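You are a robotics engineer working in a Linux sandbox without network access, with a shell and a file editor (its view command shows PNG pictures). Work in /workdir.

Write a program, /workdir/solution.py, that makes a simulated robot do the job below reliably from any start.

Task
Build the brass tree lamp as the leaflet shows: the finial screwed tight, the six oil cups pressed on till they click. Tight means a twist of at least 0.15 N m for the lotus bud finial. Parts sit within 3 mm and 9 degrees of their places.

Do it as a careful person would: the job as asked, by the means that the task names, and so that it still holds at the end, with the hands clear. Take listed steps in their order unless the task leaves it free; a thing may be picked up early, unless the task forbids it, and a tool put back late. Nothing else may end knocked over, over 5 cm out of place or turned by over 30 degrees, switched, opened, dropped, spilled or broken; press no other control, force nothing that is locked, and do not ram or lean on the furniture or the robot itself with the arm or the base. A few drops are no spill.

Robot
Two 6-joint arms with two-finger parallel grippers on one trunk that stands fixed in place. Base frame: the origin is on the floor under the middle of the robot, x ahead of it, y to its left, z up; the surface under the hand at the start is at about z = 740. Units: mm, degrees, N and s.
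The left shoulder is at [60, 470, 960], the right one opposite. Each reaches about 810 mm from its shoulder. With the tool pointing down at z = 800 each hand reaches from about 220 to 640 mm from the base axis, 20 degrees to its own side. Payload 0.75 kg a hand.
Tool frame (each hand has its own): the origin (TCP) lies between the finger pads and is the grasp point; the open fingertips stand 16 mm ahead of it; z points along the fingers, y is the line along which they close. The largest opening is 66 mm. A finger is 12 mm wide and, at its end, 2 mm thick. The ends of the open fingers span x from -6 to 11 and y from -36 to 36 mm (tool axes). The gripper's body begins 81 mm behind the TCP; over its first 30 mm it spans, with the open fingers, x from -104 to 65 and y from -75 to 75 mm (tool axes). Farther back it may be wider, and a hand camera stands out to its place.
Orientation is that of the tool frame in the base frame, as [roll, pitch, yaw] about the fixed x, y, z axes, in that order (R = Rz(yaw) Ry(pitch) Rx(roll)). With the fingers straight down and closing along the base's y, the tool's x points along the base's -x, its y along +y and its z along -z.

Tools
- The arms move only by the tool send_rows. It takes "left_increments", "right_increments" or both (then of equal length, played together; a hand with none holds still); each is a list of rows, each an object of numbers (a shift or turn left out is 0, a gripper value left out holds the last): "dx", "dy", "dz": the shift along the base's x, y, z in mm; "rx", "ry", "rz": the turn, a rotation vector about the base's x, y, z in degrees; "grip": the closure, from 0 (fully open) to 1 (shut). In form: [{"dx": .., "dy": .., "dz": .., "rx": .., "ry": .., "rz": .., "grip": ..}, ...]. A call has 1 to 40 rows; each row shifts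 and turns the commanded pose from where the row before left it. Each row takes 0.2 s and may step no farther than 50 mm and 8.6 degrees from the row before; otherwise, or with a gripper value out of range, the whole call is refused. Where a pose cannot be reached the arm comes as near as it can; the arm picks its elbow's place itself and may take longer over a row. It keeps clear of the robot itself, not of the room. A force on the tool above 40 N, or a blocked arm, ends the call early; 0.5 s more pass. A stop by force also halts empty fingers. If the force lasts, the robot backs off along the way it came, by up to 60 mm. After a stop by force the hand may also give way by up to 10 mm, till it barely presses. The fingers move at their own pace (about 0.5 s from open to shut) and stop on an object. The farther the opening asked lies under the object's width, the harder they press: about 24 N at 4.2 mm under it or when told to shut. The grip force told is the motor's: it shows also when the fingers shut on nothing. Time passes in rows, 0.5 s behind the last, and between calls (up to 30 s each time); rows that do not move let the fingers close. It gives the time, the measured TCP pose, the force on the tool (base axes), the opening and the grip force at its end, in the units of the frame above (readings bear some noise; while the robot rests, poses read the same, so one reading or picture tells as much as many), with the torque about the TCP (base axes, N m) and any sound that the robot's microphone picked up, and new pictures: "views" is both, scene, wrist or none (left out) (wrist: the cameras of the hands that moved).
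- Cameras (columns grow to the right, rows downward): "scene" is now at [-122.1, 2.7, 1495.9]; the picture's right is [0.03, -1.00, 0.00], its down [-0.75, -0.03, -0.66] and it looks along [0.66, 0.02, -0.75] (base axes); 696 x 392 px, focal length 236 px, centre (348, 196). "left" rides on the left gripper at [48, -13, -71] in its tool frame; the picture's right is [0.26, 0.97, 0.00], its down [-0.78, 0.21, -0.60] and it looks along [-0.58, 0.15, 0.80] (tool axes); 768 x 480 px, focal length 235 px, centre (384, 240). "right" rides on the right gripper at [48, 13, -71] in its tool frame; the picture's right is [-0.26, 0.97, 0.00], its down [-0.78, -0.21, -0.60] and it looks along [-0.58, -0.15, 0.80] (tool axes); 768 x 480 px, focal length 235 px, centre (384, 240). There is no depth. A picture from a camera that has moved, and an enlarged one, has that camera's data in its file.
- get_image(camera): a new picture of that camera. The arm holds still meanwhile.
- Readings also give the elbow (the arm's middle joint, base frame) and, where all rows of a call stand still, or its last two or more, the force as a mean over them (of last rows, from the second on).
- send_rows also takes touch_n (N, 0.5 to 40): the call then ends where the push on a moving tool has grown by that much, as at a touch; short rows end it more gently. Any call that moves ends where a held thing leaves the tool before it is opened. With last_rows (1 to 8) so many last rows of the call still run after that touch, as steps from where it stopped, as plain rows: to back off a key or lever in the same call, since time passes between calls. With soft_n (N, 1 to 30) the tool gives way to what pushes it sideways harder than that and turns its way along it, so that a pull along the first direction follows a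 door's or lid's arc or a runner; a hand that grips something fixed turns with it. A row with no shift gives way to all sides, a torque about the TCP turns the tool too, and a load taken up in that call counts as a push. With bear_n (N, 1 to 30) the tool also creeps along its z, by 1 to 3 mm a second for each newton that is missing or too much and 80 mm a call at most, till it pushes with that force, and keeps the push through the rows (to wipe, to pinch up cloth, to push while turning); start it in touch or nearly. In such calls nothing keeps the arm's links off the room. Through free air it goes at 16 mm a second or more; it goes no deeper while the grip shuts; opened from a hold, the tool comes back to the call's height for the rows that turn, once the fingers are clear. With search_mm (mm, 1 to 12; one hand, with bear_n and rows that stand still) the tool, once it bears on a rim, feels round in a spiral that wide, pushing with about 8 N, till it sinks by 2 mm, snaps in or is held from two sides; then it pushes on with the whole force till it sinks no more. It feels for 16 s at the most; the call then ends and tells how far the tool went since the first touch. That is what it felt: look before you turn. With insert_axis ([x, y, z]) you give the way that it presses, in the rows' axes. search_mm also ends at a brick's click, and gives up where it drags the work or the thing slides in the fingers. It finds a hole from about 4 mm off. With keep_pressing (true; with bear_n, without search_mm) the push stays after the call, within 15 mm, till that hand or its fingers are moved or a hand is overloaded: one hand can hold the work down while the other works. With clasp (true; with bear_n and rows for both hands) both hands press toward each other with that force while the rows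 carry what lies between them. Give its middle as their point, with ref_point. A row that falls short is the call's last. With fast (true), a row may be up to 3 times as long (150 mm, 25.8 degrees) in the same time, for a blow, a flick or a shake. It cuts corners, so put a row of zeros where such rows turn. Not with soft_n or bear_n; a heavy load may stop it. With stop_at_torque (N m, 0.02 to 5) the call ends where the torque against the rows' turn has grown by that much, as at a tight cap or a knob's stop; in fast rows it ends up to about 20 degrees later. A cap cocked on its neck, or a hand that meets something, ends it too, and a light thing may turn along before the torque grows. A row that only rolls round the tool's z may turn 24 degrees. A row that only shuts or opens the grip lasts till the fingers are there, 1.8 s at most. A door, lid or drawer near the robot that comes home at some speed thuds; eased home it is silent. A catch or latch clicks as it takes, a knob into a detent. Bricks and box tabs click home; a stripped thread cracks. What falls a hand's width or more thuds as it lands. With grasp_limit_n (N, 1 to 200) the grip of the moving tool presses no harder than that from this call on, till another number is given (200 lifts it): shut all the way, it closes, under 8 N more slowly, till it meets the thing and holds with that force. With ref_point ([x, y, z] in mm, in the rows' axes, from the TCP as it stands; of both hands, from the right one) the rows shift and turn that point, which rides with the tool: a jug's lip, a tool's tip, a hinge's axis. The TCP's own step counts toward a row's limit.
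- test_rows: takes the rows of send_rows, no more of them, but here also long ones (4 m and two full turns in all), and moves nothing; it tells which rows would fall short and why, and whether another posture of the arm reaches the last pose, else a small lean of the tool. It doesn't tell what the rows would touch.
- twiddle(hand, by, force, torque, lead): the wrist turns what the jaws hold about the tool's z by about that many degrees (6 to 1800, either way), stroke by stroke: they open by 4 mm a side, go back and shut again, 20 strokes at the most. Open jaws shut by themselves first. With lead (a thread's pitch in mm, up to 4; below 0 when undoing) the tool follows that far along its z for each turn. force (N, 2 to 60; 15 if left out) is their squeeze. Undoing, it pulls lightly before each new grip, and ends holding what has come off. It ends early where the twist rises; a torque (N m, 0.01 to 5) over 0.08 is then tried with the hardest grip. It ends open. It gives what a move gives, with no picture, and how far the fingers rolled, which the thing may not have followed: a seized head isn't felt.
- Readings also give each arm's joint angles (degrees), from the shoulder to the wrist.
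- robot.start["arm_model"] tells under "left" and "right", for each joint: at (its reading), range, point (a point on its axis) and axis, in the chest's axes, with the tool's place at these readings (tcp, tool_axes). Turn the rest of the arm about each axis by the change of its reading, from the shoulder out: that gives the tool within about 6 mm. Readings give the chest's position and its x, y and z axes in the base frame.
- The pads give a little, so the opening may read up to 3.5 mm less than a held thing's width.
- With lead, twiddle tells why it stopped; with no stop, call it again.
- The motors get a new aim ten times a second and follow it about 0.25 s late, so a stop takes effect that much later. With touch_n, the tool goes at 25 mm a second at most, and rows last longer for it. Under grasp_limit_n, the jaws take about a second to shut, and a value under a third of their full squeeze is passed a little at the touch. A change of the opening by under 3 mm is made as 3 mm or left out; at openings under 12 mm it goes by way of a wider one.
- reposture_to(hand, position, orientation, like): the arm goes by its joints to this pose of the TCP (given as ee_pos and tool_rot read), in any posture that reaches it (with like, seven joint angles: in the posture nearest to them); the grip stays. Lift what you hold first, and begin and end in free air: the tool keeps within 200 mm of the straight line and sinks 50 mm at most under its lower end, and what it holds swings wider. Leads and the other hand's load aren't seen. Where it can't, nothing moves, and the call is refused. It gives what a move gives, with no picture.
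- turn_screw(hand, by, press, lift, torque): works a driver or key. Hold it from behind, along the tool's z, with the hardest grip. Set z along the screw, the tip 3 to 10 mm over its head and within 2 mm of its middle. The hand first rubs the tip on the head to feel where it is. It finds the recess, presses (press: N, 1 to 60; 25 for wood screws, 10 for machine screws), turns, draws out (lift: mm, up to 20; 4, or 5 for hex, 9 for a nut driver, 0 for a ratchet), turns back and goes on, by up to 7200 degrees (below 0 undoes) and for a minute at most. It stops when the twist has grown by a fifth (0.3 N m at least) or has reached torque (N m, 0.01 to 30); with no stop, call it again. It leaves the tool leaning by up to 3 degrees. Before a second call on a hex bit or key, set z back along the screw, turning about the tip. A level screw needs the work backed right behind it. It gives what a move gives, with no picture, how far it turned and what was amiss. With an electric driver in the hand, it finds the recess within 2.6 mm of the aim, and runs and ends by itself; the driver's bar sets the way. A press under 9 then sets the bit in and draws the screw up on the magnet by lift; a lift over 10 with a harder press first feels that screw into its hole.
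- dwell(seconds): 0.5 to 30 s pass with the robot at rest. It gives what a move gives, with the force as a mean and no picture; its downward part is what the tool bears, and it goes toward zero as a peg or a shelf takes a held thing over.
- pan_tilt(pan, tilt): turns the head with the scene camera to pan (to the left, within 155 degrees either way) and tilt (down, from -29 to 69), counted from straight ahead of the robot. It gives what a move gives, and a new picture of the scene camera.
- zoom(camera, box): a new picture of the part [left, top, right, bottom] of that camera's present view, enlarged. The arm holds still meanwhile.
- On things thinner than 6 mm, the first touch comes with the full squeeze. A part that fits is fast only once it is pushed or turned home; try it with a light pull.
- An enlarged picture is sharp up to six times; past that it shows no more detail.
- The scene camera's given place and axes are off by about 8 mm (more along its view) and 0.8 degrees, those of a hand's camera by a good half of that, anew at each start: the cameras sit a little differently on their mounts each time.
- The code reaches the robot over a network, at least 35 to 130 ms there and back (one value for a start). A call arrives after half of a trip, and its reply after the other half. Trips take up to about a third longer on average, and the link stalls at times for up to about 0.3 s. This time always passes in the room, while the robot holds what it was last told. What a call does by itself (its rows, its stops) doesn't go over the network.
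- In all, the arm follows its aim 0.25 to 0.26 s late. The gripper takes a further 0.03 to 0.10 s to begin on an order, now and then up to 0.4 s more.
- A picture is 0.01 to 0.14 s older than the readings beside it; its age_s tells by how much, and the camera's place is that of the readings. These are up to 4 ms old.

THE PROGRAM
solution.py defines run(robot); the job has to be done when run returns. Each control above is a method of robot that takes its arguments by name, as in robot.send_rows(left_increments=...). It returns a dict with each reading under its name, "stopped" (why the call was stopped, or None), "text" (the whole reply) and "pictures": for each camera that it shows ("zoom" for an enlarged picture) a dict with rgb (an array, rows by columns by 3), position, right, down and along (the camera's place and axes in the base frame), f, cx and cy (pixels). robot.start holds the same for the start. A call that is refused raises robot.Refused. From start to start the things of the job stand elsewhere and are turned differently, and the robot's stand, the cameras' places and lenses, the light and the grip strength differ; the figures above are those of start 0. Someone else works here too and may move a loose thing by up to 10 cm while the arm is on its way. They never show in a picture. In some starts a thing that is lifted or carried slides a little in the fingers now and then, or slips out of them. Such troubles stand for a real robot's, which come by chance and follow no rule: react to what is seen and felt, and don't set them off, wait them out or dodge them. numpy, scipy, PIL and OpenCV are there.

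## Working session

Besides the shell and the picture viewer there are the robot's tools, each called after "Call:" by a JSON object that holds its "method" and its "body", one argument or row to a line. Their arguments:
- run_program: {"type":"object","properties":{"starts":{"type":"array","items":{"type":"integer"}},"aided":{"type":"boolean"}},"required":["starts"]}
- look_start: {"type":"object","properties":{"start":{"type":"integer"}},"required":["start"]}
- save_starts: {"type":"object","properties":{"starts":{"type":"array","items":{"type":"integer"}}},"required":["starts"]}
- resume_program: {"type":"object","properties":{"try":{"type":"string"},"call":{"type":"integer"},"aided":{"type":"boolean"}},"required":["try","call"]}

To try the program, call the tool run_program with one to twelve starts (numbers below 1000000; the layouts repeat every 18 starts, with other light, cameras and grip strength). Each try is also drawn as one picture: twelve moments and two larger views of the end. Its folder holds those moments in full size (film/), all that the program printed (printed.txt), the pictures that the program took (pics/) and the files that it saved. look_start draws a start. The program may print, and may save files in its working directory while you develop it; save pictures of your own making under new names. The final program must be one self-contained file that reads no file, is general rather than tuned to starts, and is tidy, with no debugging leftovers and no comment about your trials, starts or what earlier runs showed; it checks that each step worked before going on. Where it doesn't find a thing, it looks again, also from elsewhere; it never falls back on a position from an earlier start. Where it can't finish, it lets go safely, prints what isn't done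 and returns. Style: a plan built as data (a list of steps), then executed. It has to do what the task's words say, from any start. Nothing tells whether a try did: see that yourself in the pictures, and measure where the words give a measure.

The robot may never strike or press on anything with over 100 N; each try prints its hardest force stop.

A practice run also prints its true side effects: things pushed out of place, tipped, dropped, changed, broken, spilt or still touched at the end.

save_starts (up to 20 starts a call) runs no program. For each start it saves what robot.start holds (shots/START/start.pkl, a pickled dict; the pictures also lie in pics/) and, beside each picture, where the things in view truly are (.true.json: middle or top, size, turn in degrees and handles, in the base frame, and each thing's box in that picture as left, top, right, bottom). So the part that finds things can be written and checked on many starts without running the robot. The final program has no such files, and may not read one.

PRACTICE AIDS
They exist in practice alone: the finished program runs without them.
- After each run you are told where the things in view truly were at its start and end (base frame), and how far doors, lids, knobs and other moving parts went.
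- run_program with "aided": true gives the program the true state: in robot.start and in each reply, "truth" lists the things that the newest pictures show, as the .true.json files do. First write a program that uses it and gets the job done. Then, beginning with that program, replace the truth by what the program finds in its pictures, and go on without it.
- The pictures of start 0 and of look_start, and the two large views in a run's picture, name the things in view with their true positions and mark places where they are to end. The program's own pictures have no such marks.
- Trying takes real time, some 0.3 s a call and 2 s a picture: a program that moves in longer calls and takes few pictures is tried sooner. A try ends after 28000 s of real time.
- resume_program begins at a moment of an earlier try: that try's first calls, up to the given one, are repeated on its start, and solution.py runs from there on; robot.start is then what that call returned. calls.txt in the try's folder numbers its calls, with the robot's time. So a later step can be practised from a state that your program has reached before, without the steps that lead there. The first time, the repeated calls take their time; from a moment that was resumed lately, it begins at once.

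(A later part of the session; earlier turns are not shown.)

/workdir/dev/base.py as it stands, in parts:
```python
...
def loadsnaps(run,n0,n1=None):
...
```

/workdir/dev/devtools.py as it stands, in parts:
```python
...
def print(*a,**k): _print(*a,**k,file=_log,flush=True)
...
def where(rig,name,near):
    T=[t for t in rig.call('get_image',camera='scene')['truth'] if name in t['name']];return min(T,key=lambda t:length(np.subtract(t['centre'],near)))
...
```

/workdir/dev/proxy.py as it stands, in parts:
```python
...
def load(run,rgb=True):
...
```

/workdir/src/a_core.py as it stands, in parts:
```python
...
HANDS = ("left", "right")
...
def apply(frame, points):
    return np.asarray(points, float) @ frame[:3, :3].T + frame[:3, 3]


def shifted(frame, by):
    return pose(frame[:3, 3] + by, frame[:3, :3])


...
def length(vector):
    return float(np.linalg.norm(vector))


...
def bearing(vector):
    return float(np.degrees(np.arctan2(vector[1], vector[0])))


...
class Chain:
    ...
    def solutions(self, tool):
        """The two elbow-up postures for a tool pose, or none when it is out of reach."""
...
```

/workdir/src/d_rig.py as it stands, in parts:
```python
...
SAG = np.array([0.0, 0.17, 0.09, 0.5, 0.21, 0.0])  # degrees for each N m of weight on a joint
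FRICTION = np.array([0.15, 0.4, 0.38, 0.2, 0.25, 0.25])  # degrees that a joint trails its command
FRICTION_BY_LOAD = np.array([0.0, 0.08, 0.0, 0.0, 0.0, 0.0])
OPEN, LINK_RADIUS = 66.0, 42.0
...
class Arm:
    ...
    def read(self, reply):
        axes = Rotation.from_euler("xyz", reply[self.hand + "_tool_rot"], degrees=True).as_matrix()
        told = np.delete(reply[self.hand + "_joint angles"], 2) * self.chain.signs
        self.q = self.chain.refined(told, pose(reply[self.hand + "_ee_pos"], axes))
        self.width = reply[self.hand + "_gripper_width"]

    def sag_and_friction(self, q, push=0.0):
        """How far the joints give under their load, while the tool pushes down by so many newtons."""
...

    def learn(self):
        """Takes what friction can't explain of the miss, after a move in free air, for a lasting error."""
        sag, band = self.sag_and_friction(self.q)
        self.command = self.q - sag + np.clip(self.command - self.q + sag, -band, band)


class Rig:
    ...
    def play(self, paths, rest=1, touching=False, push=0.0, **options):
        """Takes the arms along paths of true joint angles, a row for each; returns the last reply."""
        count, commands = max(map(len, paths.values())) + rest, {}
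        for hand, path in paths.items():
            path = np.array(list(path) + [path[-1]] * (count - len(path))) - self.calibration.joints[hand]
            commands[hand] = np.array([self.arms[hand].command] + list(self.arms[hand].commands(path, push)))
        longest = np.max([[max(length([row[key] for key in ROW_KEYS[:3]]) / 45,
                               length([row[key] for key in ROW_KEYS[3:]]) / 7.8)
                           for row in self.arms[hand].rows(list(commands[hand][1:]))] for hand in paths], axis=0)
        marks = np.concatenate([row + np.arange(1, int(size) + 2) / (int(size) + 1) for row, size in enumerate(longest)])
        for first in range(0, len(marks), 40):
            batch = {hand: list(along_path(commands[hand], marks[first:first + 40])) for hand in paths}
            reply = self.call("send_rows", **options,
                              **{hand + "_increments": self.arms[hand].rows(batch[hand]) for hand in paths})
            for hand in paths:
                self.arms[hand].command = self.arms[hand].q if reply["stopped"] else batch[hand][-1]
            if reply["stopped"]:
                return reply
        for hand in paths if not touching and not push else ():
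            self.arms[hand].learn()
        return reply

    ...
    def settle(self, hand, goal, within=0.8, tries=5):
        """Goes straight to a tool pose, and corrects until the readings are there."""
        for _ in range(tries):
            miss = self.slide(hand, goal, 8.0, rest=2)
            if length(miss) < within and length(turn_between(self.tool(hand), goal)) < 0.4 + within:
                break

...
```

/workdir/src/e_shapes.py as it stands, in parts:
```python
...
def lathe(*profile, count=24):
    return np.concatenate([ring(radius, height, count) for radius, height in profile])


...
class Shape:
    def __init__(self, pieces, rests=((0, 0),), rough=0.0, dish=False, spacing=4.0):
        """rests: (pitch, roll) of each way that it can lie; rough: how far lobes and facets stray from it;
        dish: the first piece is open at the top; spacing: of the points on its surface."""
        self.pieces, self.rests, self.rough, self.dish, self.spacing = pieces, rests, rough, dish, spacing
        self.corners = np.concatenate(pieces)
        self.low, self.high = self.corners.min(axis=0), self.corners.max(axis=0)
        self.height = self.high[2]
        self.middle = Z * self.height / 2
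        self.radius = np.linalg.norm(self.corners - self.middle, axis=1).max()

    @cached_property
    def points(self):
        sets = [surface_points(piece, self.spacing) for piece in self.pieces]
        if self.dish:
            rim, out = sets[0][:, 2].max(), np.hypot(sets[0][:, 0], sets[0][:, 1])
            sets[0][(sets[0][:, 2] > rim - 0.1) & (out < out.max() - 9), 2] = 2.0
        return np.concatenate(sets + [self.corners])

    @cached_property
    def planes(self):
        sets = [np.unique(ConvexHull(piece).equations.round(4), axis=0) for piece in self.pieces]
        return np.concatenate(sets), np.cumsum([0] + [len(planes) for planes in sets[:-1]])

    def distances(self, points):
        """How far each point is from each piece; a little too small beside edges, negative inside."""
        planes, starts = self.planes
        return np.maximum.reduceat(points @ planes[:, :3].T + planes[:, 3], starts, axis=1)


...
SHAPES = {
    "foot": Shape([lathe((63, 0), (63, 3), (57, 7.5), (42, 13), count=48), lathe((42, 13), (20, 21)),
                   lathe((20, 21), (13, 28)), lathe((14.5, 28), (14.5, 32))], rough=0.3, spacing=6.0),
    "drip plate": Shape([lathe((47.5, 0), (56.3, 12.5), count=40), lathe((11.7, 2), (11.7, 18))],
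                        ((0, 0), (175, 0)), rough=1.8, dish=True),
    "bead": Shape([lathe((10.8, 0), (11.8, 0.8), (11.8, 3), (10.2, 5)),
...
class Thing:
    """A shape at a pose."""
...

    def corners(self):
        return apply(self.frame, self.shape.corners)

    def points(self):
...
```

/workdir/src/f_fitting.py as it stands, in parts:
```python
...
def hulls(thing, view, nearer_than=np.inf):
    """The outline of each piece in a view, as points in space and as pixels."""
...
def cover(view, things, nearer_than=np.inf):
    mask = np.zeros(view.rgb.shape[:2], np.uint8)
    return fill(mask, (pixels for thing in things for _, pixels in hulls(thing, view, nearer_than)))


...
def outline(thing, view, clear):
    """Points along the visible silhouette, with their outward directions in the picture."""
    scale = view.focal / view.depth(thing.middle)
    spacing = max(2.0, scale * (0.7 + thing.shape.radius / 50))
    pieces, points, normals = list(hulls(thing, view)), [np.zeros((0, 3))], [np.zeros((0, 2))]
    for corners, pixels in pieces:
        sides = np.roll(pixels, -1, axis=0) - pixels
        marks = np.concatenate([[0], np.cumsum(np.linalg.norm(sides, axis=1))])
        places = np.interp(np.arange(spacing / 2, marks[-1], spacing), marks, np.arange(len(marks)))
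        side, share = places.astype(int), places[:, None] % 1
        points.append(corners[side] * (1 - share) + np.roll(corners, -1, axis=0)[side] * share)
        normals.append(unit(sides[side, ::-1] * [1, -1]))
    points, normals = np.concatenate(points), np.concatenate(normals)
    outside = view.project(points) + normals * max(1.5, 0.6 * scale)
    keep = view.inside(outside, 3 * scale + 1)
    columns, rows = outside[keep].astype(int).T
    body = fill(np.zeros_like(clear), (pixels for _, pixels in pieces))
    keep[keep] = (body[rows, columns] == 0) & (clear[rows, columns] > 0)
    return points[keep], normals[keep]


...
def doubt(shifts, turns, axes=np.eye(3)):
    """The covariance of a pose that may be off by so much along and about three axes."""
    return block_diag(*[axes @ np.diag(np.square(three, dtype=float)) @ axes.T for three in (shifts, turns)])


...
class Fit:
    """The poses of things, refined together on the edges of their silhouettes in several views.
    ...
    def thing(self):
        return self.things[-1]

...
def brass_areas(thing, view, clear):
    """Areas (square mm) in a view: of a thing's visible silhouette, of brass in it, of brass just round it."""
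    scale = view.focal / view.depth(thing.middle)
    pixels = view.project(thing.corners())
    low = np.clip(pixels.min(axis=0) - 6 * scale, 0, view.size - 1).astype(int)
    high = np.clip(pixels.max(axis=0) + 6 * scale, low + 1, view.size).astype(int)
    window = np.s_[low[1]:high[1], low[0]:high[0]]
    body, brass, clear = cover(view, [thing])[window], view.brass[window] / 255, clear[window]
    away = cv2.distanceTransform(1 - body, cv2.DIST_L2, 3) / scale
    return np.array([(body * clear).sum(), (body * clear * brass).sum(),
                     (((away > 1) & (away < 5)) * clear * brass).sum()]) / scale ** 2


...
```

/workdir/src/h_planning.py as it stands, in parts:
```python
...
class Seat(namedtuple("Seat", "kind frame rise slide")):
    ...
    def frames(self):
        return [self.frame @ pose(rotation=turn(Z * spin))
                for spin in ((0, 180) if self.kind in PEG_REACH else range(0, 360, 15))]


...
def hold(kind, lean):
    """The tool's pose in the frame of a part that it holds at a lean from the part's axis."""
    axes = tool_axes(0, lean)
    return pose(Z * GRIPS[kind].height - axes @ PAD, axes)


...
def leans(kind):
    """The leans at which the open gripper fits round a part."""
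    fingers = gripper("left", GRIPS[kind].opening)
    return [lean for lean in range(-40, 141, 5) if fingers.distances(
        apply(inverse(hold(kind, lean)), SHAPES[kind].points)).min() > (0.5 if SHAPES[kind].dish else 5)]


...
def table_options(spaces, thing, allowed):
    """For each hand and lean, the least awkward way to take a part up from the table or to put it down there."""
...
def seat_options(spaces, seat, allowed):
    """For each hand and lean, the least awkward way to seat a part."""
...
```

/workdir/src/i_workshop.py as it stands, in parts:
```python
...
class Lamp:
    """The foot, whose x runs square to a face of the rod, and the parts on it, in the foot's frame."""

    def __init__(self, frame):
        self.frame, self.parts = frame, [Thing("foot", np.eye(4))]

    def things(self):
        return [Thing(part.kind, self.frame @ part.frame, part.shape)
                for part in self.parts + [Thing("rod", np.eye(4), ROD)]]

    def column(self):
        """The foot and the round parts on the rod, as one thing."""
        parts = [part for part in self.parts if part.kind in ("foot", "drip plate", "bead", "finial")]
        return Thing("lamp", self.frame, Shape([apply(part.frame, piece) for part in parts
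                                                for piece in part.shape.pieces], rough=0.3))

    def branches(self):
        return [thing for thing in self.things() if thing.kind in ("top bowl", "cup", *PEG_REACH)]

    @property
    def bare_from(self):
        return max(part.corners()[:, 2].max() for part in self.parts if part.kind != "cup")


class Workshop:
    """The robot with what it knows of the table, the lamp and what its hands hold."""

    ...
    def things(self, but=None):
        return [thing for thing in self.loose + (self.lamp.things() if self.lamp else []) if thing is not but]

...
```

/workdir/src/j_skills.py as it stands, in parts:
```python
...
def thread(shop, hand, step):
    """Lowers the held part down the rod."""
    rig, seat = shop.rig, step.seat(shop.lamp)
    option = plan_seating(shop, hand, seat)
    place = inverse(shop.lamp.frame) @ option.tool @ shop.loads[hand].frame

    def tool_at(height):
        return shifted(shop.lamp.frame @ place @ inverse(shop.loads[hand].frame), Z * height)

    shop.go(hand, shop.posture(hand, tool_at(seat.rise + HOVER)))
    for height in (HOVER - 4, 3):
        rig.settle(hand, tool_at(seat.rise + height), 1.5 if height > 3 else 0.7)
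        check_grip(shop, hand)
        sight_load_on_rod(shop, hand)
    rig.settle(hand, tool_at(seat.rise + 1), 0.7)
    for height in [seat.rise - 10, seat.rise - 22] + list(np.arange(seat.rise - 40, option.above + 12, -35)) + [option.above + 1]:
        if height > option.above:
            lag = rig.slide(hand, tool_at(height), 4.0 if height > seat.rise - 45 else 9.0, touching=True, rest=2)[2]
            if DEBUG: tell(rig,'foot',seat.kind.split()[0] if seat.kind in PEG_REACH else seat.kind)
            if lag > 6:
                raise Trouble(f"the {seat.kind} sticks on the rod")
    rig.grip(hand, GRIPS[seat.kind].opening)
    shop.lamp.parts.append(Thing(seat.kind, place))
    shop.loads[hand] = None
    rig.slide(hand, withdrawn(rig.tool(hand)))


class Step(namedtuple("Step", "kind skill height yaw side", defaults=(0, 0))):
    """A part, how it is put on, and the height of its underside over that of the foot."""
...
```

View /workdir/m.png

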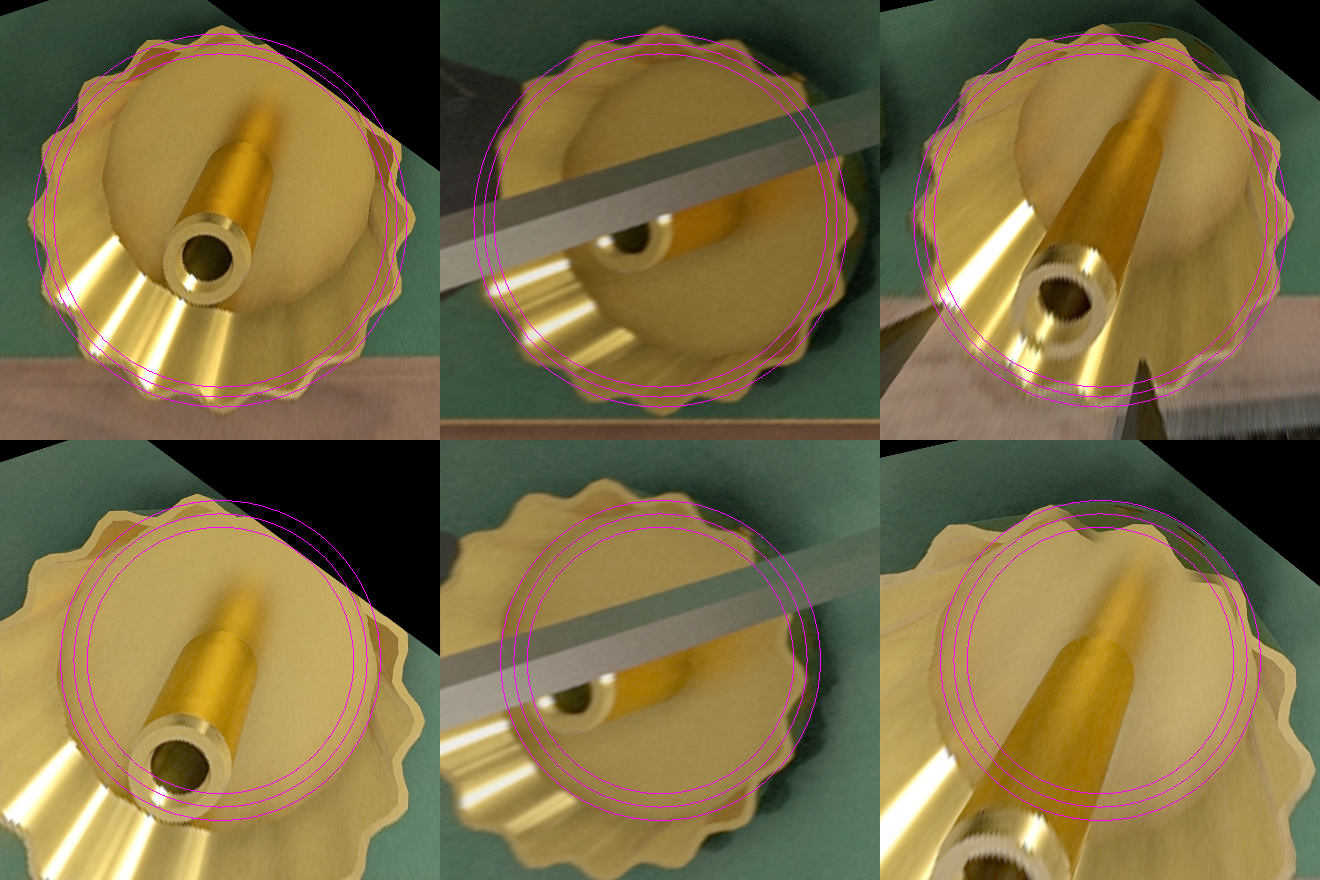

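```bash
cd /workdir && python3 - <<'E'
import re
def sub(f,a,b,n=1):
    s=open(f).read(); assert a in s,(f,a); open(f,'w').write(s.replace(a,b,n))
sub('src/e_shapes.py','lathe((47.5, 0), (56.3, 12.5), count=40)','lathe((48, 0), (56, 11), count=40)')
sub('src/e_shapes.py','''    @cached_property
    def planes(self):''','''    @cached_property
    def face(self):
        """What is sure to look like brass from above: the underside of a dish mirrors the felt."""
        if not self.dish:
            return self
        rim = self.pieces[0][self.pieces[0][:, 2] > 1]
        boss = np.maximum(self.pieces[1], [-np.inf, -np.inf, rim[0, 2]])
        return Shape([np.concatenate([rim, rim - Z]), boss], rough=self.rough)

    @cached_property
    def planes(self):''')
sub('src/e_shapes.py','''    def corners(self):
        return apply(self.frame, self.shape.corners)
''','''    @property
    def face(self):
        return Thing(self.kind, self.frame, self.shape.face) if self.tilt < 90 else self

    def corners(self):
        return apply(self.frame, self.shape.corners)
''')
sub('src/f_fitting.py','pieces, points, normals = list(hulls(thing, view))','pieces, points, normals = list(hulls(thing.face, view))')
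sub('src/f_fitting.py','cover(view, [thing])[window]','cover(view, [thing.face])[window]')
sub('src/i_workshop.py','for piece in part.shape.pieces], rough=0.3))','for piece in part.shape.face.pieces], rough=0.3))')
sub('src/d_rig.py','FRICTION = np.array([0.15, 0.4, 0.38, 0.2, 0.25, 0.25])','FRICTION = np.array([0.14, 0.4, 0.44, 0.25, 0.28, 0.28])')
sub('src/d_rig.py','[0.0, 0.08, 0.0, 0.0, 0.0, 0.0]','[0.0, 0.085, 0.0, 0.0, 0.0, 0.0]')
sub('src/d_rig.py','''    def learn(self):
        """Takes what friction can't explain of the miss, after a move in free air, for a lasting error."""
        sag, band = self.sag_and_friction(self.q)
        self.command = self.q - sag + np.clip(self.command - self.q + sag, -band, band)
''','''    def learn(self, before):
        """Takes what friction can't explain of the miss, after a move in free air, for a lasting error."""
        sag, band = self.sag_and_friction(self.q)
        play, went = np.clip(self.command - self.q + sag, -band, band), self.q - before
        dragged = (np.abs(went) > 0.15) & (np.sign(went) * play > 0.5 * band)
        self.command = self.q - sag + np.where(dragged, np.sign(went) * band, play)
''')
sub('src/d_rig.py','''        count, commands = max(map(len, paths.values())) + rest, {}
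''','''        count, commands = max(map(len, paths.values())) + rest, {}
        before = {hand: self.arms[hand].q for hand in paths}
''')
sub('src/d_rig.py','''        for hand in paths if not touching and not push else ():
            self.arms[hand].learn()''','''        for hand in paths if rest and not touching and not push else ():
            self.arms[hand].learn(before[hand])''')
sub('src/d_rig.py','''            if length(miss) < within and''','''            if length(miss * [1, 1, 0.5]) < within and''')
sub('src/j_skills.py','if lag > 6:','if lag > 14:')
E
cd dev && cat > t21.py <<'E'
from base import *
V=loadsnaps('015',35,57)
for n in (35,37,50,57):
    vs=[v for v in V if v.n==n];t=vs[0].things[0]
    if n<40: f=Fit([(t,doubt([5,5,1.2],[.3,.3,20]))],vs,[],(6,4,2,1.2))
    else: f=Fit([(t,doubt([2.0, 0.7, 2.0], [0.5, 2.5, 0.5],vs[0].tools['right'][:3,:3]))],vs,[],(4,2.5,1.5,1))
    print(n,f.thing.middle,f.thing.frame[:3,2],f.support,f.values)
E
python3 t21.py; cd ..; echo "015_start5 0" > dev/resume.txt; python3 build.py exp7
```

```text
35 [ 589.61 -154.08  757.48] [-0.  0.  1.] 0.7953314419934309 [-0.15  1.19 -0.05 -0.1  -0.04 -0.22 -0.05  0.02  0.57 -0.19]
37 [ 588.73 -154.87  756.87] [-0.  0.  1.] 0.8477934665274189 [-0.36 -0.27  0.19 -0.04 -0.1  -0.84  0.    0.02]
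50 [528.23   0.05 998.05] [-0.   -0.03  1.  ] 0.7051940660499582 [-0.29 -2.74  0.34  2.02 -0.24 -0.01  0.59 -0.11 -0.03 -0.05 -0.21  0.37]
57 [528.7    2.55 990.5 ] [-0.   -0.01  1.  ] 0.6971398383706986 [-0.2  -2.27 -1.02  0.42 -0.23 -0.    0.26 -0.11 -0.15  0.3  -0.04 -0.09]
```

Call:
{"method": "resume_program", "body": {
  "try": "015_start5",
  "call": 24,
  "aided": true
}}

```text
start 5: the program ran to its end; ended at 488 s after 417 calls; force stops 0; side effects: none; picture: runs/016_start5/film.png
truly, at the start (base frame, mm): tree lamp foot middle [529.0, 3.0, 864.0], turned -111.0 degrees; brass drip plate middle [590.0, -155.0, 758.0], turned -90.0 degrees; brass spacer bead middle [579.0, 367.0, 762.0], turned 76.0 degrees; long cross arm middle [510.0, 145.0, 761.0], turned 0.0 degrees; brass spacer bead middle [454.0, 306.0, 762.0], turned -139.0 degrees; middle cross arm middle [525.0, 215.0, 761.0], turned 0.0 degrees; brass spacer bead middle [497.0, 360.0, 762.0], turned -101.0 degrees; short cross arm middle [605.0, 294.0, 761.0], turned 179.0 degrees; brass spacer bead middle [349.0, 269.0, 762.0], turned 77.0 degrees; brass top bowl middle [584.0, -285.0, 757.0], turned 18.0 degrees; lotus bud finial middle [584.0, -368.0, 762.0], turned -72.0 degrees; brass oil cup middle [416.0, -393.0, 755.0], turned 0.0 degrees; brass oil cup middle [466.0, -262.0, 762.0], turned 42.0 degrees; brass oil cup middle [473.0, -402.0, 754.0], turned -101.0 degrees; brass oil cup middle [468.0, -189.0, 762.0], turned -30.0 degrees; brass oil cup middle [389.0, -17.0, 762.0], turned -154.0 degrees
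truly, at the end (base frame, mm): tree lamp foot middle [529.0, 3.0, 864.0], turned -111.0 degrees; brass drip plate middle [529.0, 2.0, 790.0], turned 16.0 degrees; brass spacer bead middle [529.0, 2.0, 906.0], turned -54.0 degrees; long cross arm middle [510.0, 145.0, 761.0], turned 0.0 degrees; brass spacer bead middle [528.0, 2.0, 812.0], turned -27.0 degrees; middle cross arm middle [529.0, 3.0, 863.0], turned -21.0 degrees; brass spacer bead middle [528.0, 3.0, 880.0], turned -58.0 degrees; short cross arm middle [605.0, 294.0, 761.0], turned 179.0 degrees; brass spacer bead middle [528.0, 2.0, 838.0], turned -180.0 degrees; brass top bowl middle [528.0, 2.0, 927.0], turned 67.0 degrees; lotus bud finial middle [587.0, -368.0, 762.0], turned 17.0 degrees; brass oil cup middle [416.0, -393.0, 755.0], turned 0.0 degrees; brass oil cup middle [466.0, -262.0, 762.0], turned 42.0 degrees; brass oil cup middle [473.0, -402.0, 754.0], turned -101.0 degrees; brass oil cup middle [468.0, -189.0, 762.0], turned -30.0 degrees; brass oil cup middle [389.0, -17.0, 762.0], turned -154.0 degrees
```

```bash
cd /workdir && ./lg 016 200 | grep -v "slide\|^rod\| lamp \[" | cut -c1-200
```

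```text
STEP 0 drip plate call 0 cpu 0
 choose drip plate [ 590. -155. 758.] {'r-40': ((1.8), (6.3), 107), 'r-35': ((1.8), (6.6), 107), 'r35': ((1.8), (4.2), 61), 'r40': ((1.9), (3.7), 61), 'r45': ((1.9), (3.7), 61), 'r50': ((2.0), (3.7), 
 closely drip plate ['left', 'right'] [ 589.7 -154.4 757.5] [-0.1 0.9 -0. ] 0.3 0.82 [236.] 9477
 closely drip plate ['right'] [ 589.2 -154.7 757.1] [-0.5 -0.3 -0.4] 0.3 0.85 [165.] 4207
 gripped 22.0 [ 0.47 -3.77 -0.01]
 load drip plate 0.71 [0.4 0.9 1. 0. 0. 0. 0.6 1. 0.6 0.7 0.4 0.5]
 load drip plate 0.73 [0.4 0.9 1. 0. 0. 0. 0.6 1. 0.6 0.7 0.4 0.5]
 truth [('lamp foot', [529.0, 3.0, 864.0], -111.0, 0), ('rip plate', [529.0, 2.0, 980.0], 15.0, 1)]
 truth [('lamp foot', [529.0, 3.0, 864.0], -111.0, 0), ('rip plate', [529.0, 2.0, 969.0], 15.0, 1)]
 truth [('lamp foot', [529.0, 3.0, 864.0], -111.0, 0), ('rip plate', [529.0, 2.0, 952.0], 15.0, 1)]
 truth [('lamp foot', [529.0, 3.0, 864.0], -111.0, 0), ('rip plate', [529.0, 2.0, 917.0], 15.0, 1)]
 truth [('lamp foot', [529.0, 3.0, 864.0], -111.0, 0), ('rip plate', [529.0, 3.0, 882.0], 15.0, 1)]
 truth [('lamp foot', [529.0, 3.0, 864.0], -111.0, 0), ('rip plate', [528.0, 3.0, 848.0], 15.0, 1)]
 truth [('lamp foot', [529.0, 3.0, 864.0], -111.0, 0), ('rip plate', [529.0, 3.0, 809.0], 15.0, 1)]
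STEP 1 bead call 57 cpu 4
 choose bead [454. 305. 762.] {'l-40': ((1.5), (4.7), 15), 'l-35': ((1.5), (5.8), 90), 'l35': ((2.3), (3.3), 45), 'l40': ((2.4), (3.1), 45), 'l45': ((2.4), (3.1), 45), 'l50': ((2.4), (3.0), 30), 'l55'
 closely bead ['left', 'scene'] [453.6 305.3 762. ] [-0.4 0.4 0. ] 0.0 0.75 [210.] 1122
 closely bead ['left', 'scene'] [453. 304.5 761.3] [-0.6 -0.8 -0.7] 0.1 0.73 [176.] 828
 gripped 24.2 [-0.13 -0.29 -0.3 ]
 load bead 0.76 [0.7 0.4 1. 0. 0. 0. 0.7 0.4 0.4 0.5 1.5 0.5]
 load bead 0.76 [0.7 0.4 1. 0. 0. 0. 0.7 0.4 0.4 0.5 1.6 0.5]
 truth [('lamp foot', [529.0, 3.0, 864.0], -111.0, 0), ('acer bead', [529.0, 3.0, 983.0], -27.0, 2)]
 truth [('lamp foot', [529.0, 3.0, 864.0], -111.0, 0), ('acer bead', [529.0, 2.0, 972.0], -27.0, 2)]
 truth [('lamp foot', [529.0, 3.0, 864.0], -111.0, 0), ('acer bead', [529.0, 2.0, 955.0], -27.0, 2)]
 truth [('lamp foot', [529.0, 3.0, 864.0], -111.0, 0), ('acer bead', [528.0, 3.0, 918.0], -27.0, 2)]
 truth [('lamp foot', [529.0, 3.0, 864.0], -111.0, 0), ('acer bead', [529.0, 2.0, 884.0], -27.0, 2)]
 truth [('lamp foot', [529.0, 3.0, 864.0], -111.0, 0), ('acer bead', [529.0, 2.0, 849.0], -27.0, 2)]
 truth [('lamp foot', [529.0, 3.0, 864.0], -111.0, 0), ('acer bead', [529.0, 2.0, 815.0], -27.0, 2)]
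STEP 2 long arm call 108 cpu 9
 choose long arm [509. 146. 761.] {}
TROUBLE no long arm can be brought to its place
 choose long arm [509. 146. 761.] {}
TROUBLE no long arm can be brought to its place
 choose long arm [509. 146. 761.] {}
TROUBLE no long arm can be brought to its place
STEP 3 bead call 128 cpu 11
 choose bead [349. 268. 762.] {'l-40': ((1.5), (3.8), 46), 'l-35': ((1.3), (4.1), 46), 'l35': ((2.5), (1.9), 0), 'l40': ((2.6), (1.5), 0), 'l45': ((2.6), (1.3), 0), 'l50': ((2.6), (1.3), 0), 'l55': ((
 closely bead ['left', 'right', 'scene'] [348.6 268.5 762. ] [-0.3 0.4 -0.4] 1.5 0.82 [317.] 1860
 closely bead ['left', 'right', 'scene'] [348.5 267.7 761. ] [-0.1 -0.8 -1. ] 0.2 0.73 [316.] 1567
 gripped 25.8 [ 0.59 -0.37 0.02]
 load bead 0.59 [0.7 0.4 0.9 0. 0. 0. 0.7 0.5 0.4 0.6 1.1 0.5]
 load bead 0.6 [0.7 0.4 0.9 0. 0. 0. 0.7 0.5 0.4 0.6 1.1 0.5]
 truth [('lamp foot', [529.0, 3.0, 864.0], -111.0, 0), ('acer bead', [528.0, 3.0, 812.0], -27.0, 0), ('acer bead', [529.0, 2.0, 983.0], 167.0, 5)]
 truth [('lamp foot', [529.0, 3.0, 864.0], -111.0, 0), ('acer bead', [528.0, 3.0, 812.0], -27.0, 0), ('acer bead', [529.0, 1.0, 975.0], 166.0, 5)]
 truth [('lamp foot', [529.0, 3.0, 864.0], -111.0, 0), ('acer bead', [528.0, 3.0, 812.0], -27.0, 0), ('acer bead', [529.0, 3.0, 959.0], 180.0, 3)]
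 truth [('lamp foot', [529.0, 3.0, 864.0], -111.0, 0), ('acer bead', [528.0, 3.0, 812.0], -27.0, 0), ('acer bead', [529.0, 3.0, 925.0], 180.0, 3)]
 truth [('lamp foot', [529.0, 3.0, 864.0], -111.0, 0), ('acer bead', [528.0, 3.0, 812.0], -27.0, 0), ('acer bead', [529.0, 3.0, 889.0], -180.0, 3)]
 truth [('lamp foot', [529.0, 3.0, 864.0], -111.0, 0), ('acer bead', [528.0, 3.0, 812.0], -27.0, 0), ('acer bead', [529.0, 3.0, 862.0], -180.0, 3)]
STEP 4 middle arm call 182 cpu 16
 choose middle arm [525. 214. 761.] {'l-40': ((2.2), (3.0), 14), 'l-35': ((2.4), (3.4), 14), 'l40': ((2.7), (1.8), 14), 'l45': ((2.7), (1.9), 14), 'l50': ((2.7), (2.0), 14)}
 closely middle arm ['left', 'right'] [524.2 213.4 762. ] [-0.5 -0.3 1. ] 0.2 0.68 [308.] 2256
 closely middle arm ['left'] [523.5 213.5 762.2] [-0.7 0.1 0.2] 0.1 0.54 [131.] 1152
 gripped 23.5 [-0.26 1.23 0.11]
 load middle arm 0.62 [0.5 0.4 0.6 0. 0. 0. 0.5 0.4 0.5 0.4 0.2 0.2]
 load middle arm 0.62 [0.5 0.4 0.6 0. 0. 0. 0.5 0.4 0.5 0.4 0.2 0.2]
 truth [('lamp foot', [529.0, 3.0, 864.0], -111.0, 0), ('cross arm', [529.0, 3.0, 979.0], -22.0, 1)]
 truth [('lamp foot', [529.0, 3.0, 864.0], -111.0, 0), ('cross arm', [529.0, 3.0, 969.0], -22.0, 0)]
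 truth [('lamp foot', [529.0, 3.0, 864.0], -111.0, 0), ('cross arm', [529.0, 3.0, 949.0], -21.0, 0)]
 truth [('lamp foot', [529.0, 3.0, 864.0], -111.0, 0), ('cross arm', [529.0, 3.0, 918.0], -21.0, 1)]
 truth [('lamp foot', [529.0, 3.0, 864.0], -111.0, 0), ('cross arm', [529.0, 3.0, 895.0], -21.0, 0)]
STEP 5 bead call 232 cpu 18
 choose bead [496. 359. 762.] {'l-40': ((1.5), (2.5), 0), 'l-35': ((1.5), (2.6), 0), 'l35': ((2.3), (1.7), 14), 'l40': ((2.3), (1.8), 0), 'l45': ((2.3), (1.8), 14), 'l50': ((2.3), (1.9), 14), 'l55': (
 closely bead ['left', 'scene'] [496.2 359.8 762.8] [-0.1 0.7 0.7] 0.0 0.78 [208.] 1082
 closely bead ['left', 'scene'] [496.2 359.8 762.4] [ 0.1 -0.1 -0.4] 0.0 0.78 [175.] 929
 gripped 24.2 [ 0.06 -2.11 0.63]
 load bead 0.66 [0.6 0.4 0.8 0. 0. 0. 0.6 0.5 0.4 0.8 0.9 0.5]
 load bead 0.67 [0.6 0.4 0.8 0. 0. 0. 0.6 0.5 0.5 0.8 0.9 0.5]
 truth [('lamp foot', [529.0, 3.0, 864.0], -111.0, 0), ('acer bead', [528.0, 3.0, 812.0], -27.0, 0), ('acer bead', [529.0, 3.0, 983.0], -57.0, 1), ('acer bead', [529.0, 3.0, 838.0], -180.0, 0)]
 truth [('lamp foot', [529.0, 3.0, 864.0], -111.0, 0), ('acer bead', [528.0, 3.0, 812.0], -27.0, 0), ('acer bead', [529.0, 3.0, 971.0], -57.0, 1), ('acer bead', [529.0, 3.0, 838.0], -180.0, 0)]
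 truth [('lamp foot', [529.0, 3.0, 864.0], -111.0, 0), ('acer bead', [528.0, 3.0, 812.0], -27.0, 0), ('acer bead', [530.0, 3.0, 955.0], -57.0, 1), ('acer bead', [529.0, 3.0, 838.0], -180.0, 0)]
 truth [('lamp foot', [529.0, 3.0, 864.0], -111.0, 0), ('acer bead', [528.0, 2.0, 812.0], -27.0, 0), ('acer bead', [530.0, 3.0, 914.0], -57.0, 1), ('acer bead', [529.0, 3.0, 838.0], -180.0, 0)]
STEP 6 short arm call 281 cpu 22
 choose short arm [605. 293. 761.] {}
TROUBLE no short arm can be brought to its place
 choose short arm [605. 293. 761.] {}
TROUBLE no short arm can be brought to its place
 choose short arm [605. 293. 761.] {}
TROUBLE no short arm can be brought to its place
STEP 7 bead call 301 cpu 24
 choose bead [578. 366. 762.] {'l-40': ((1.6), (2.0), 0), 'l-35': ((1.7), (2.3), 0), 'l35': ((2.1), (1.2), 0), 'l40': ((2.2), (1.1), 0), 'l45': ((2.2), (1.2), 0), 'l50': ((2.2), (1.2), 0), 'l55': ((2.
 closely bead ['left', 'right', 'scene'] [578.1 365.5 762.6] [ 0.5 -0.5 0.6] 0.0 0.83 [274.] 1642
 closely bead ['left', 'right'] [578.1 365.6 762.1] [ 0. 0.1 -0.5] 0.0 0.81 [179.] 1079
 gripped 24.5 [0.3 1.31 0.22]
 load bead 0.59 [0.6 0.4 0.9 0. 0. 0. 0.6 0.5 0.5 0.8 1. 0.5]
 load bead 0.57 [0.6 0.4 0.9 0. 0. 0. 0.6 0.5 0.5 0.9 1.1 0.5]
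 truth [('lamp foot', [529.0, 3.0, 864.0], -111.0, 0), ('acer bead', [531.0, 4.0, 980.0], -12.0, 2), ('acer bead', [528.0, 3.0, 812.0], -27.0, 0), ('acer bead', [529.0, 3.0, 880.0], -58.0, 0), ('acer 
 truth [('lamp foot', [529.0, 3.0, 864.0], -111.0, 0), ('acer bead', [531.0, 2.0, 973.0], -12.0, 3), ('acer bead', [528.0, 3.0, 812.0], -27.0, 0), ('acer bead', [529.0, 3.0, 880.0], -58.0, 0), ('acer 
 truth [('lamp foot', [529.0, 3.0, 864.0], -111.0, 0), ('acer bead', [530.0, 2.0, 958.0], -12.0, 10), ('acer bead', [529.0, 2.0, 812.0], -27.0, 0), ('acer bead', [529.0, 3.0, 880.0], -58.0, 0), ('acer
 truth [('lamp foot', [530.0, 2.0, 864.0], -111.0, 0), ('acer bead', [530.0, 2.0, 953.0], -13.0, 8), ('acer bead', [529.0, 2.0, 812.0], -27.0, 0), ('acer bead', [530.0, 2.0, 880.0], -58.0, 0), ('acer 
STEP 8 top bowl call 350 cpu 27
 choose top bowl [ 582. -287. 758.] {'r-35': ((1.5), (3.5), 0), 'r35': ((1.8), (2.6), 0)}
 closely top bowl ['left', 'right', 'scene'] [ 583.6 -284.8 757.3] [ 1.2 2.5 -0.7] 0.0 0.8 [300.] 5083
 closely top bowl ['left', 'right', 'scene'] [ 583.6 -284.8 757.3] [0. 0. 0.] 0.0 0.0 [214.] 0
TROUBLE the top bowl is not where it was
1575 None
985 ('top bowl', ([ 585., -211., 757.]), 0, (0.73), ([131.]))
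 choose top bowl [ 585. -211. 757.] {'r-35': ((1.7), (3.5), 0), 'r35': ((1.9), (2.6), 0)}
 closely top bowl ['left', 'right'] [ 584.1 -210.5 757. ] [-0.9 0.3 -0.1] 0.0 0.88 [174.] 3099
 closely top bowl ['left', 'right'] [ 584.1 -210.6 756.8] [ 0. -0.1 -0.1] 0.1 0.86 [143.] 2467
 gripped 22.5 [-0.18 -0.06 0.14]
 load top bowl 0.54 [0.7 0.6 0.7 0. 0. 0. 0.6 0.5 0.5 0.5 0.5 0.5]
 load top bowl 0.52 [0.7 0.6 0.7 0. 0. 0. 0.6 0.5 0.5 0.5 0.5 0.5]
 truth [('lamp foot', [529.0, 3.0, 864.0], -111.0, 0), (' top bowl', [526.0, 0.0, 977.0], 64.0, 1)]
 truth [('lamp foot', [529.0, 3.0, 864.0], -111.0, 0), (' top bowl', [528.0, 0.0, 968.0], 64.0, 0)]
 truth [('lamp foot', [529.0, 3.0, 864.0], -111.0, 0), (' top bowl', [529.0, 1.0, 967.0], 64.0, 0)]
END call 417
```

View /workdir/runs/016_start5/film.png

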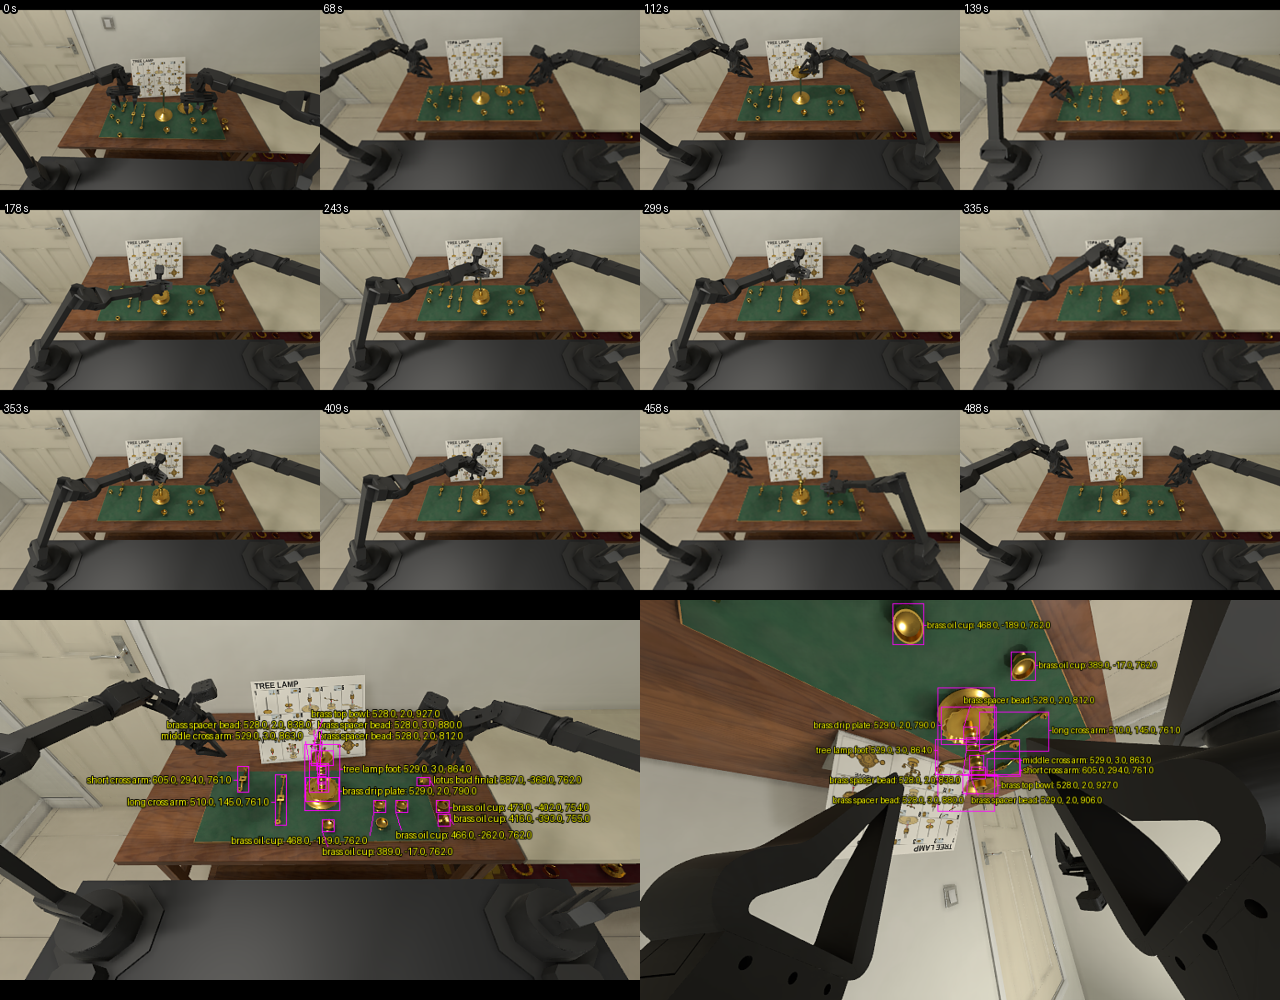

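```bash
cd /workdir && ./lg 016 200 | sed -n 2,22p; cat >> dev/base.py <<'E'
def undump(run,i):
    class U(pickle.Unpickler):
        def persistent_load(s,p): return globals()[p[2:]] if p[0]=='c' else SHAPES[p[2:]]
    return U(open(glob.glob(f'/workdir/runs/{run}*/shop{i}.pkl')[0],'rb')).load()
E
cd dev; cat > t22.py <<'E'
from base import *
shop=undump('016',2)
for kind,h in (('long arm',76),('short arm',160)):
  print(leans(kind))
  thing=[t for t in shop.loose if t.kind==kind][0]
  spaces=shop.spaces(shop.things(but=thing));every=[(hand,lean) for hand in HANDS for lean in leans(kind)]
  print('take',{k:round(o.cost,1) for k,o in table_options(spaces,thing,every).items()})
  for yaw in (0,90):
    seat=Step(kind,None,h,yaw).seat(shop.lamp)
    print(yaw,{k:(round(o.cost,1),round(o.above)) for k,o in seat_options(spaces,seat,every).items()})
  seat=Step(kind,None,h,0).seat(shop.lamp)
  for hand in HANDS:
    for lean in (-40,40):
      for f in seat.frames():
        t=shifted(f@hold(kind,lean),Z*seat.rise);print(hand,lean,round(bearing(f[:3,0])),[q.round() for q in spaces[hand].chain.solutions(t)[:1]])
E
python3 t22.py | sed 's/np.float64//g'
```

```text
 choose drip plate [ 590. -155. 758.] {'r-40': ((1.8), (6.3), 107), 'r-35': ((1.8), (6.6), 107), 'r35': ((1.8), (4.2), 61), 'r40': ((1.9), (3.7), 61), 'r45': ((1.9), (3.7), 61), 'r50': ((2.0), (3.7), 
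 slide [-0.4 1.3 -0.7] [ 0.1 -0.1 0.2] {'rest': 2} 
 closely drip plate ['left', 'right'] [ 589.7 -154.4 757.5] [-0.1 0.9 -0. ] 0.3 0.82 [236.] 9477
 slide [0.7 0.6 0.6] [-0. -0. -0.] {'rest': 2} 
 closely drip plate ['right'] [ 589.2 -154.7 757.1] [-0.5 -0.3 -0.4] 0.3 0.85 [165.] 4207
 slide [1.6 0.8 2. ] [ 0.2 -0.1 0.2] {'rest': 2} 
 slide [-0.2 -1.2 -1.6] [ 0.2 -0.1 -0.4] {'rest': 2} 
 slide [-0.4 1.6 2. ] [ 0.1 -0.2 -0.1] {'rest': 2} 
 slide [ 0.1 -0.8 -1.3] [-0.1 0.1 0.2] {'rest': 2} 
 slide [1.5 0.9 1.5] [ 0.5 -0. -0.3] {'rest': 2} 
 slide [ 0. -1.3 -0.4] [ 0.1 -0.2 -0.3] {'rest': 2} 
 slide [1.1 2.4 2.1] [ 0.4 -0.3 -0.1] {'rest': 2} 
 gripped 22.0 [ 0.47 -3.77 -0.01]
 slide [-0.3 -0.5 -7.2] [ 0.1 0.5 -0.2] {'rest': 0} 
 slide [ 0.3 -0.3 -7.4] [-0. 0.6 0. ] {} 
 slide [ 0.7 0.9 -10.2] [-0.4 0.4 0.3] {'rest': 2} 
 slide [-0.8 -0.3 -4.2] [-0.4 0.6 0.2] {'rest': 2} 
 slide [-0.7 -0.3 3.1] [ 0.1 -0.5 0.5] {'rest': 2} 
 slide [-0.6 -0.6 2.1] [ 0. -0.1 0.1] {'rest': 2} 
rod [('left', (69.0), (10.0), (0.4)), ('right', (69.0), (4.2), (0.3)), ('scene', (69.0), (10.2), (-0.3))]
 lamp [528.57 3.15 749.61] 69.0 ['left', 'right', 'scene'] ['left', 'right', 'scene'] [ 0. 259.] [ 0. 350.] [-0.1 0.3 -0. -0. -0. 0. -0.1 -1.2 -1.4 0.8 -0.3 -0. 0.4 0.4 0.1 -0.1 0.6 -0.3]
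[-40, -35, -30, -25, -20, -15, -10, -5, 0, 5, 10, 15, 20, 25, 30, 35, 40, 45, 125, 130, 135, 140]
take {('left', -40): (2.0), ('left', -35): (2.1), ('left', -30): (2.2), ('left', -25): (2.3), ('left', -20): (2.3), ('left', -15): (2.4), ('left', -10): (2.4), ('left', -5): (1.7), ('left', 0): (1.6), ('left', 5): (1.6), ('left', 10): (1.7), ('left', 15): (1.8), ('left', 20): (1.9), ('left', 25): (2.0), ('left', 30): (2.1), ('left', 35): (2.2), ('left', 40): (2.3), ('left', 45): (2.4)}
0 {('right', -40): ((4.5), 62), ('right', 40): ((2.2), 15), ('right', 45): ((2.0), 15)}
90 {('left', -40): ((4.5), 62), ('left', -35): ((4.8), 62), ('left', 40): ((2.2), 15), ('left', 45): ((2.0), 15)}
left -40 69 []
left -40 -111 []
left 40 69 []
left 40 -111 []
right -40 69 []
right -40 -111 [array([ 39.,  42.,  47.,  22.,  57., 144.])]
right 40 69 [array([ 40.,  43.,  44.,  22.,  59., -35.])]
right 40 -111 []
[-40, -35, -30, -25, -20, -15, -10, -5, 0, 5, 10, 15, 20, 25, 30, 35, 40, 45, 50, 55, 60, 65, 70, 75, 80, 85, 90, 95, 100, 105, 110, 115, 120, 125, 130, 135, 140]
take {('left', -35): (2.9), ('left', -30): (2.8), ('left', -25): (2.8), ('left', -20): (2.8), ('left', -15): (2.8), ('left', -10): (2.8), ('left', -5): (2.8), ('left', 0): (1.7), ('left', 5): (1.7), ('left', 10): (1.8), ('left', 15): (1.8), ('left', 20): (1.9), ('left', 25): (2.1), ('left', 30): (2.3), ('left', 35): (2.6), ('left', 45): (3.0), ('left', 50): (3.0), ('left', 55): (2.9), ('left', 60): (3.1)}
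0 {('right', -40): ((2.1), 0), ('right', 40): ((1.3), 0), ('right', 45): ((1.2), 0), ('right', 50): ((1.3), 0), ('right', 55): ((1.4), 0), ('right', 60): ((1.5), 0), ('right', 65): ((1.6), 0), ('right', 70): ((1.7), 0), ('right', 75): ((1.8), 0), ('right', 80): ((1.8), 0), ('right', 85): ((1.9), 0), ('right', 90): ((1.9), 0), ('right', 95): ((1.9), 0), ('right', 100): ((2.0), 0), ('right', 105): ((2.0), 0), ('right', 110): ((2.0), 0), ('right', 115): ((2.0), 0), ('right', 120): ((2.6), 14)}
90 {('left', -40): ((2.1), 0), ('left', -35): ((2.3), 0), ('left', 40): ((1.3), 0), ('left', 45): ((1.2), 0), ('left', 50): ((1.3), 0), ('left', 55): ((1.4), 0), ('left', 60): ((1.5), 0), ('left', 65): ((1.6), 0), ('left', 70): ((1.7), 0), ('left', 75): ((1.8), 0), ('left', 80): ((1.8), 0), ('left', 85): ((1.9), 0), ('left', 90): ((1.9), 0), ('left', 95): ((1.9), 0), ('left', 100): ((2.0), 0), ('left', 105): ((2.0), 0), ('left', 110): ((2.0), 0), ('left', 115): ((2.0), 0), ('left', 120): ((2.6), 14)}
left -40 69 []
left -40 -111 []
left 40 69 []
left 40 -111 []
right -40 69 []
right -40 -111 [array([ 39.,  42.,  47.,  22.,  57., 144.])]
right 40 69 [array([ 40.,  43.,  44.,  22.,  59., -35.])]
right 40 -111 []
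```

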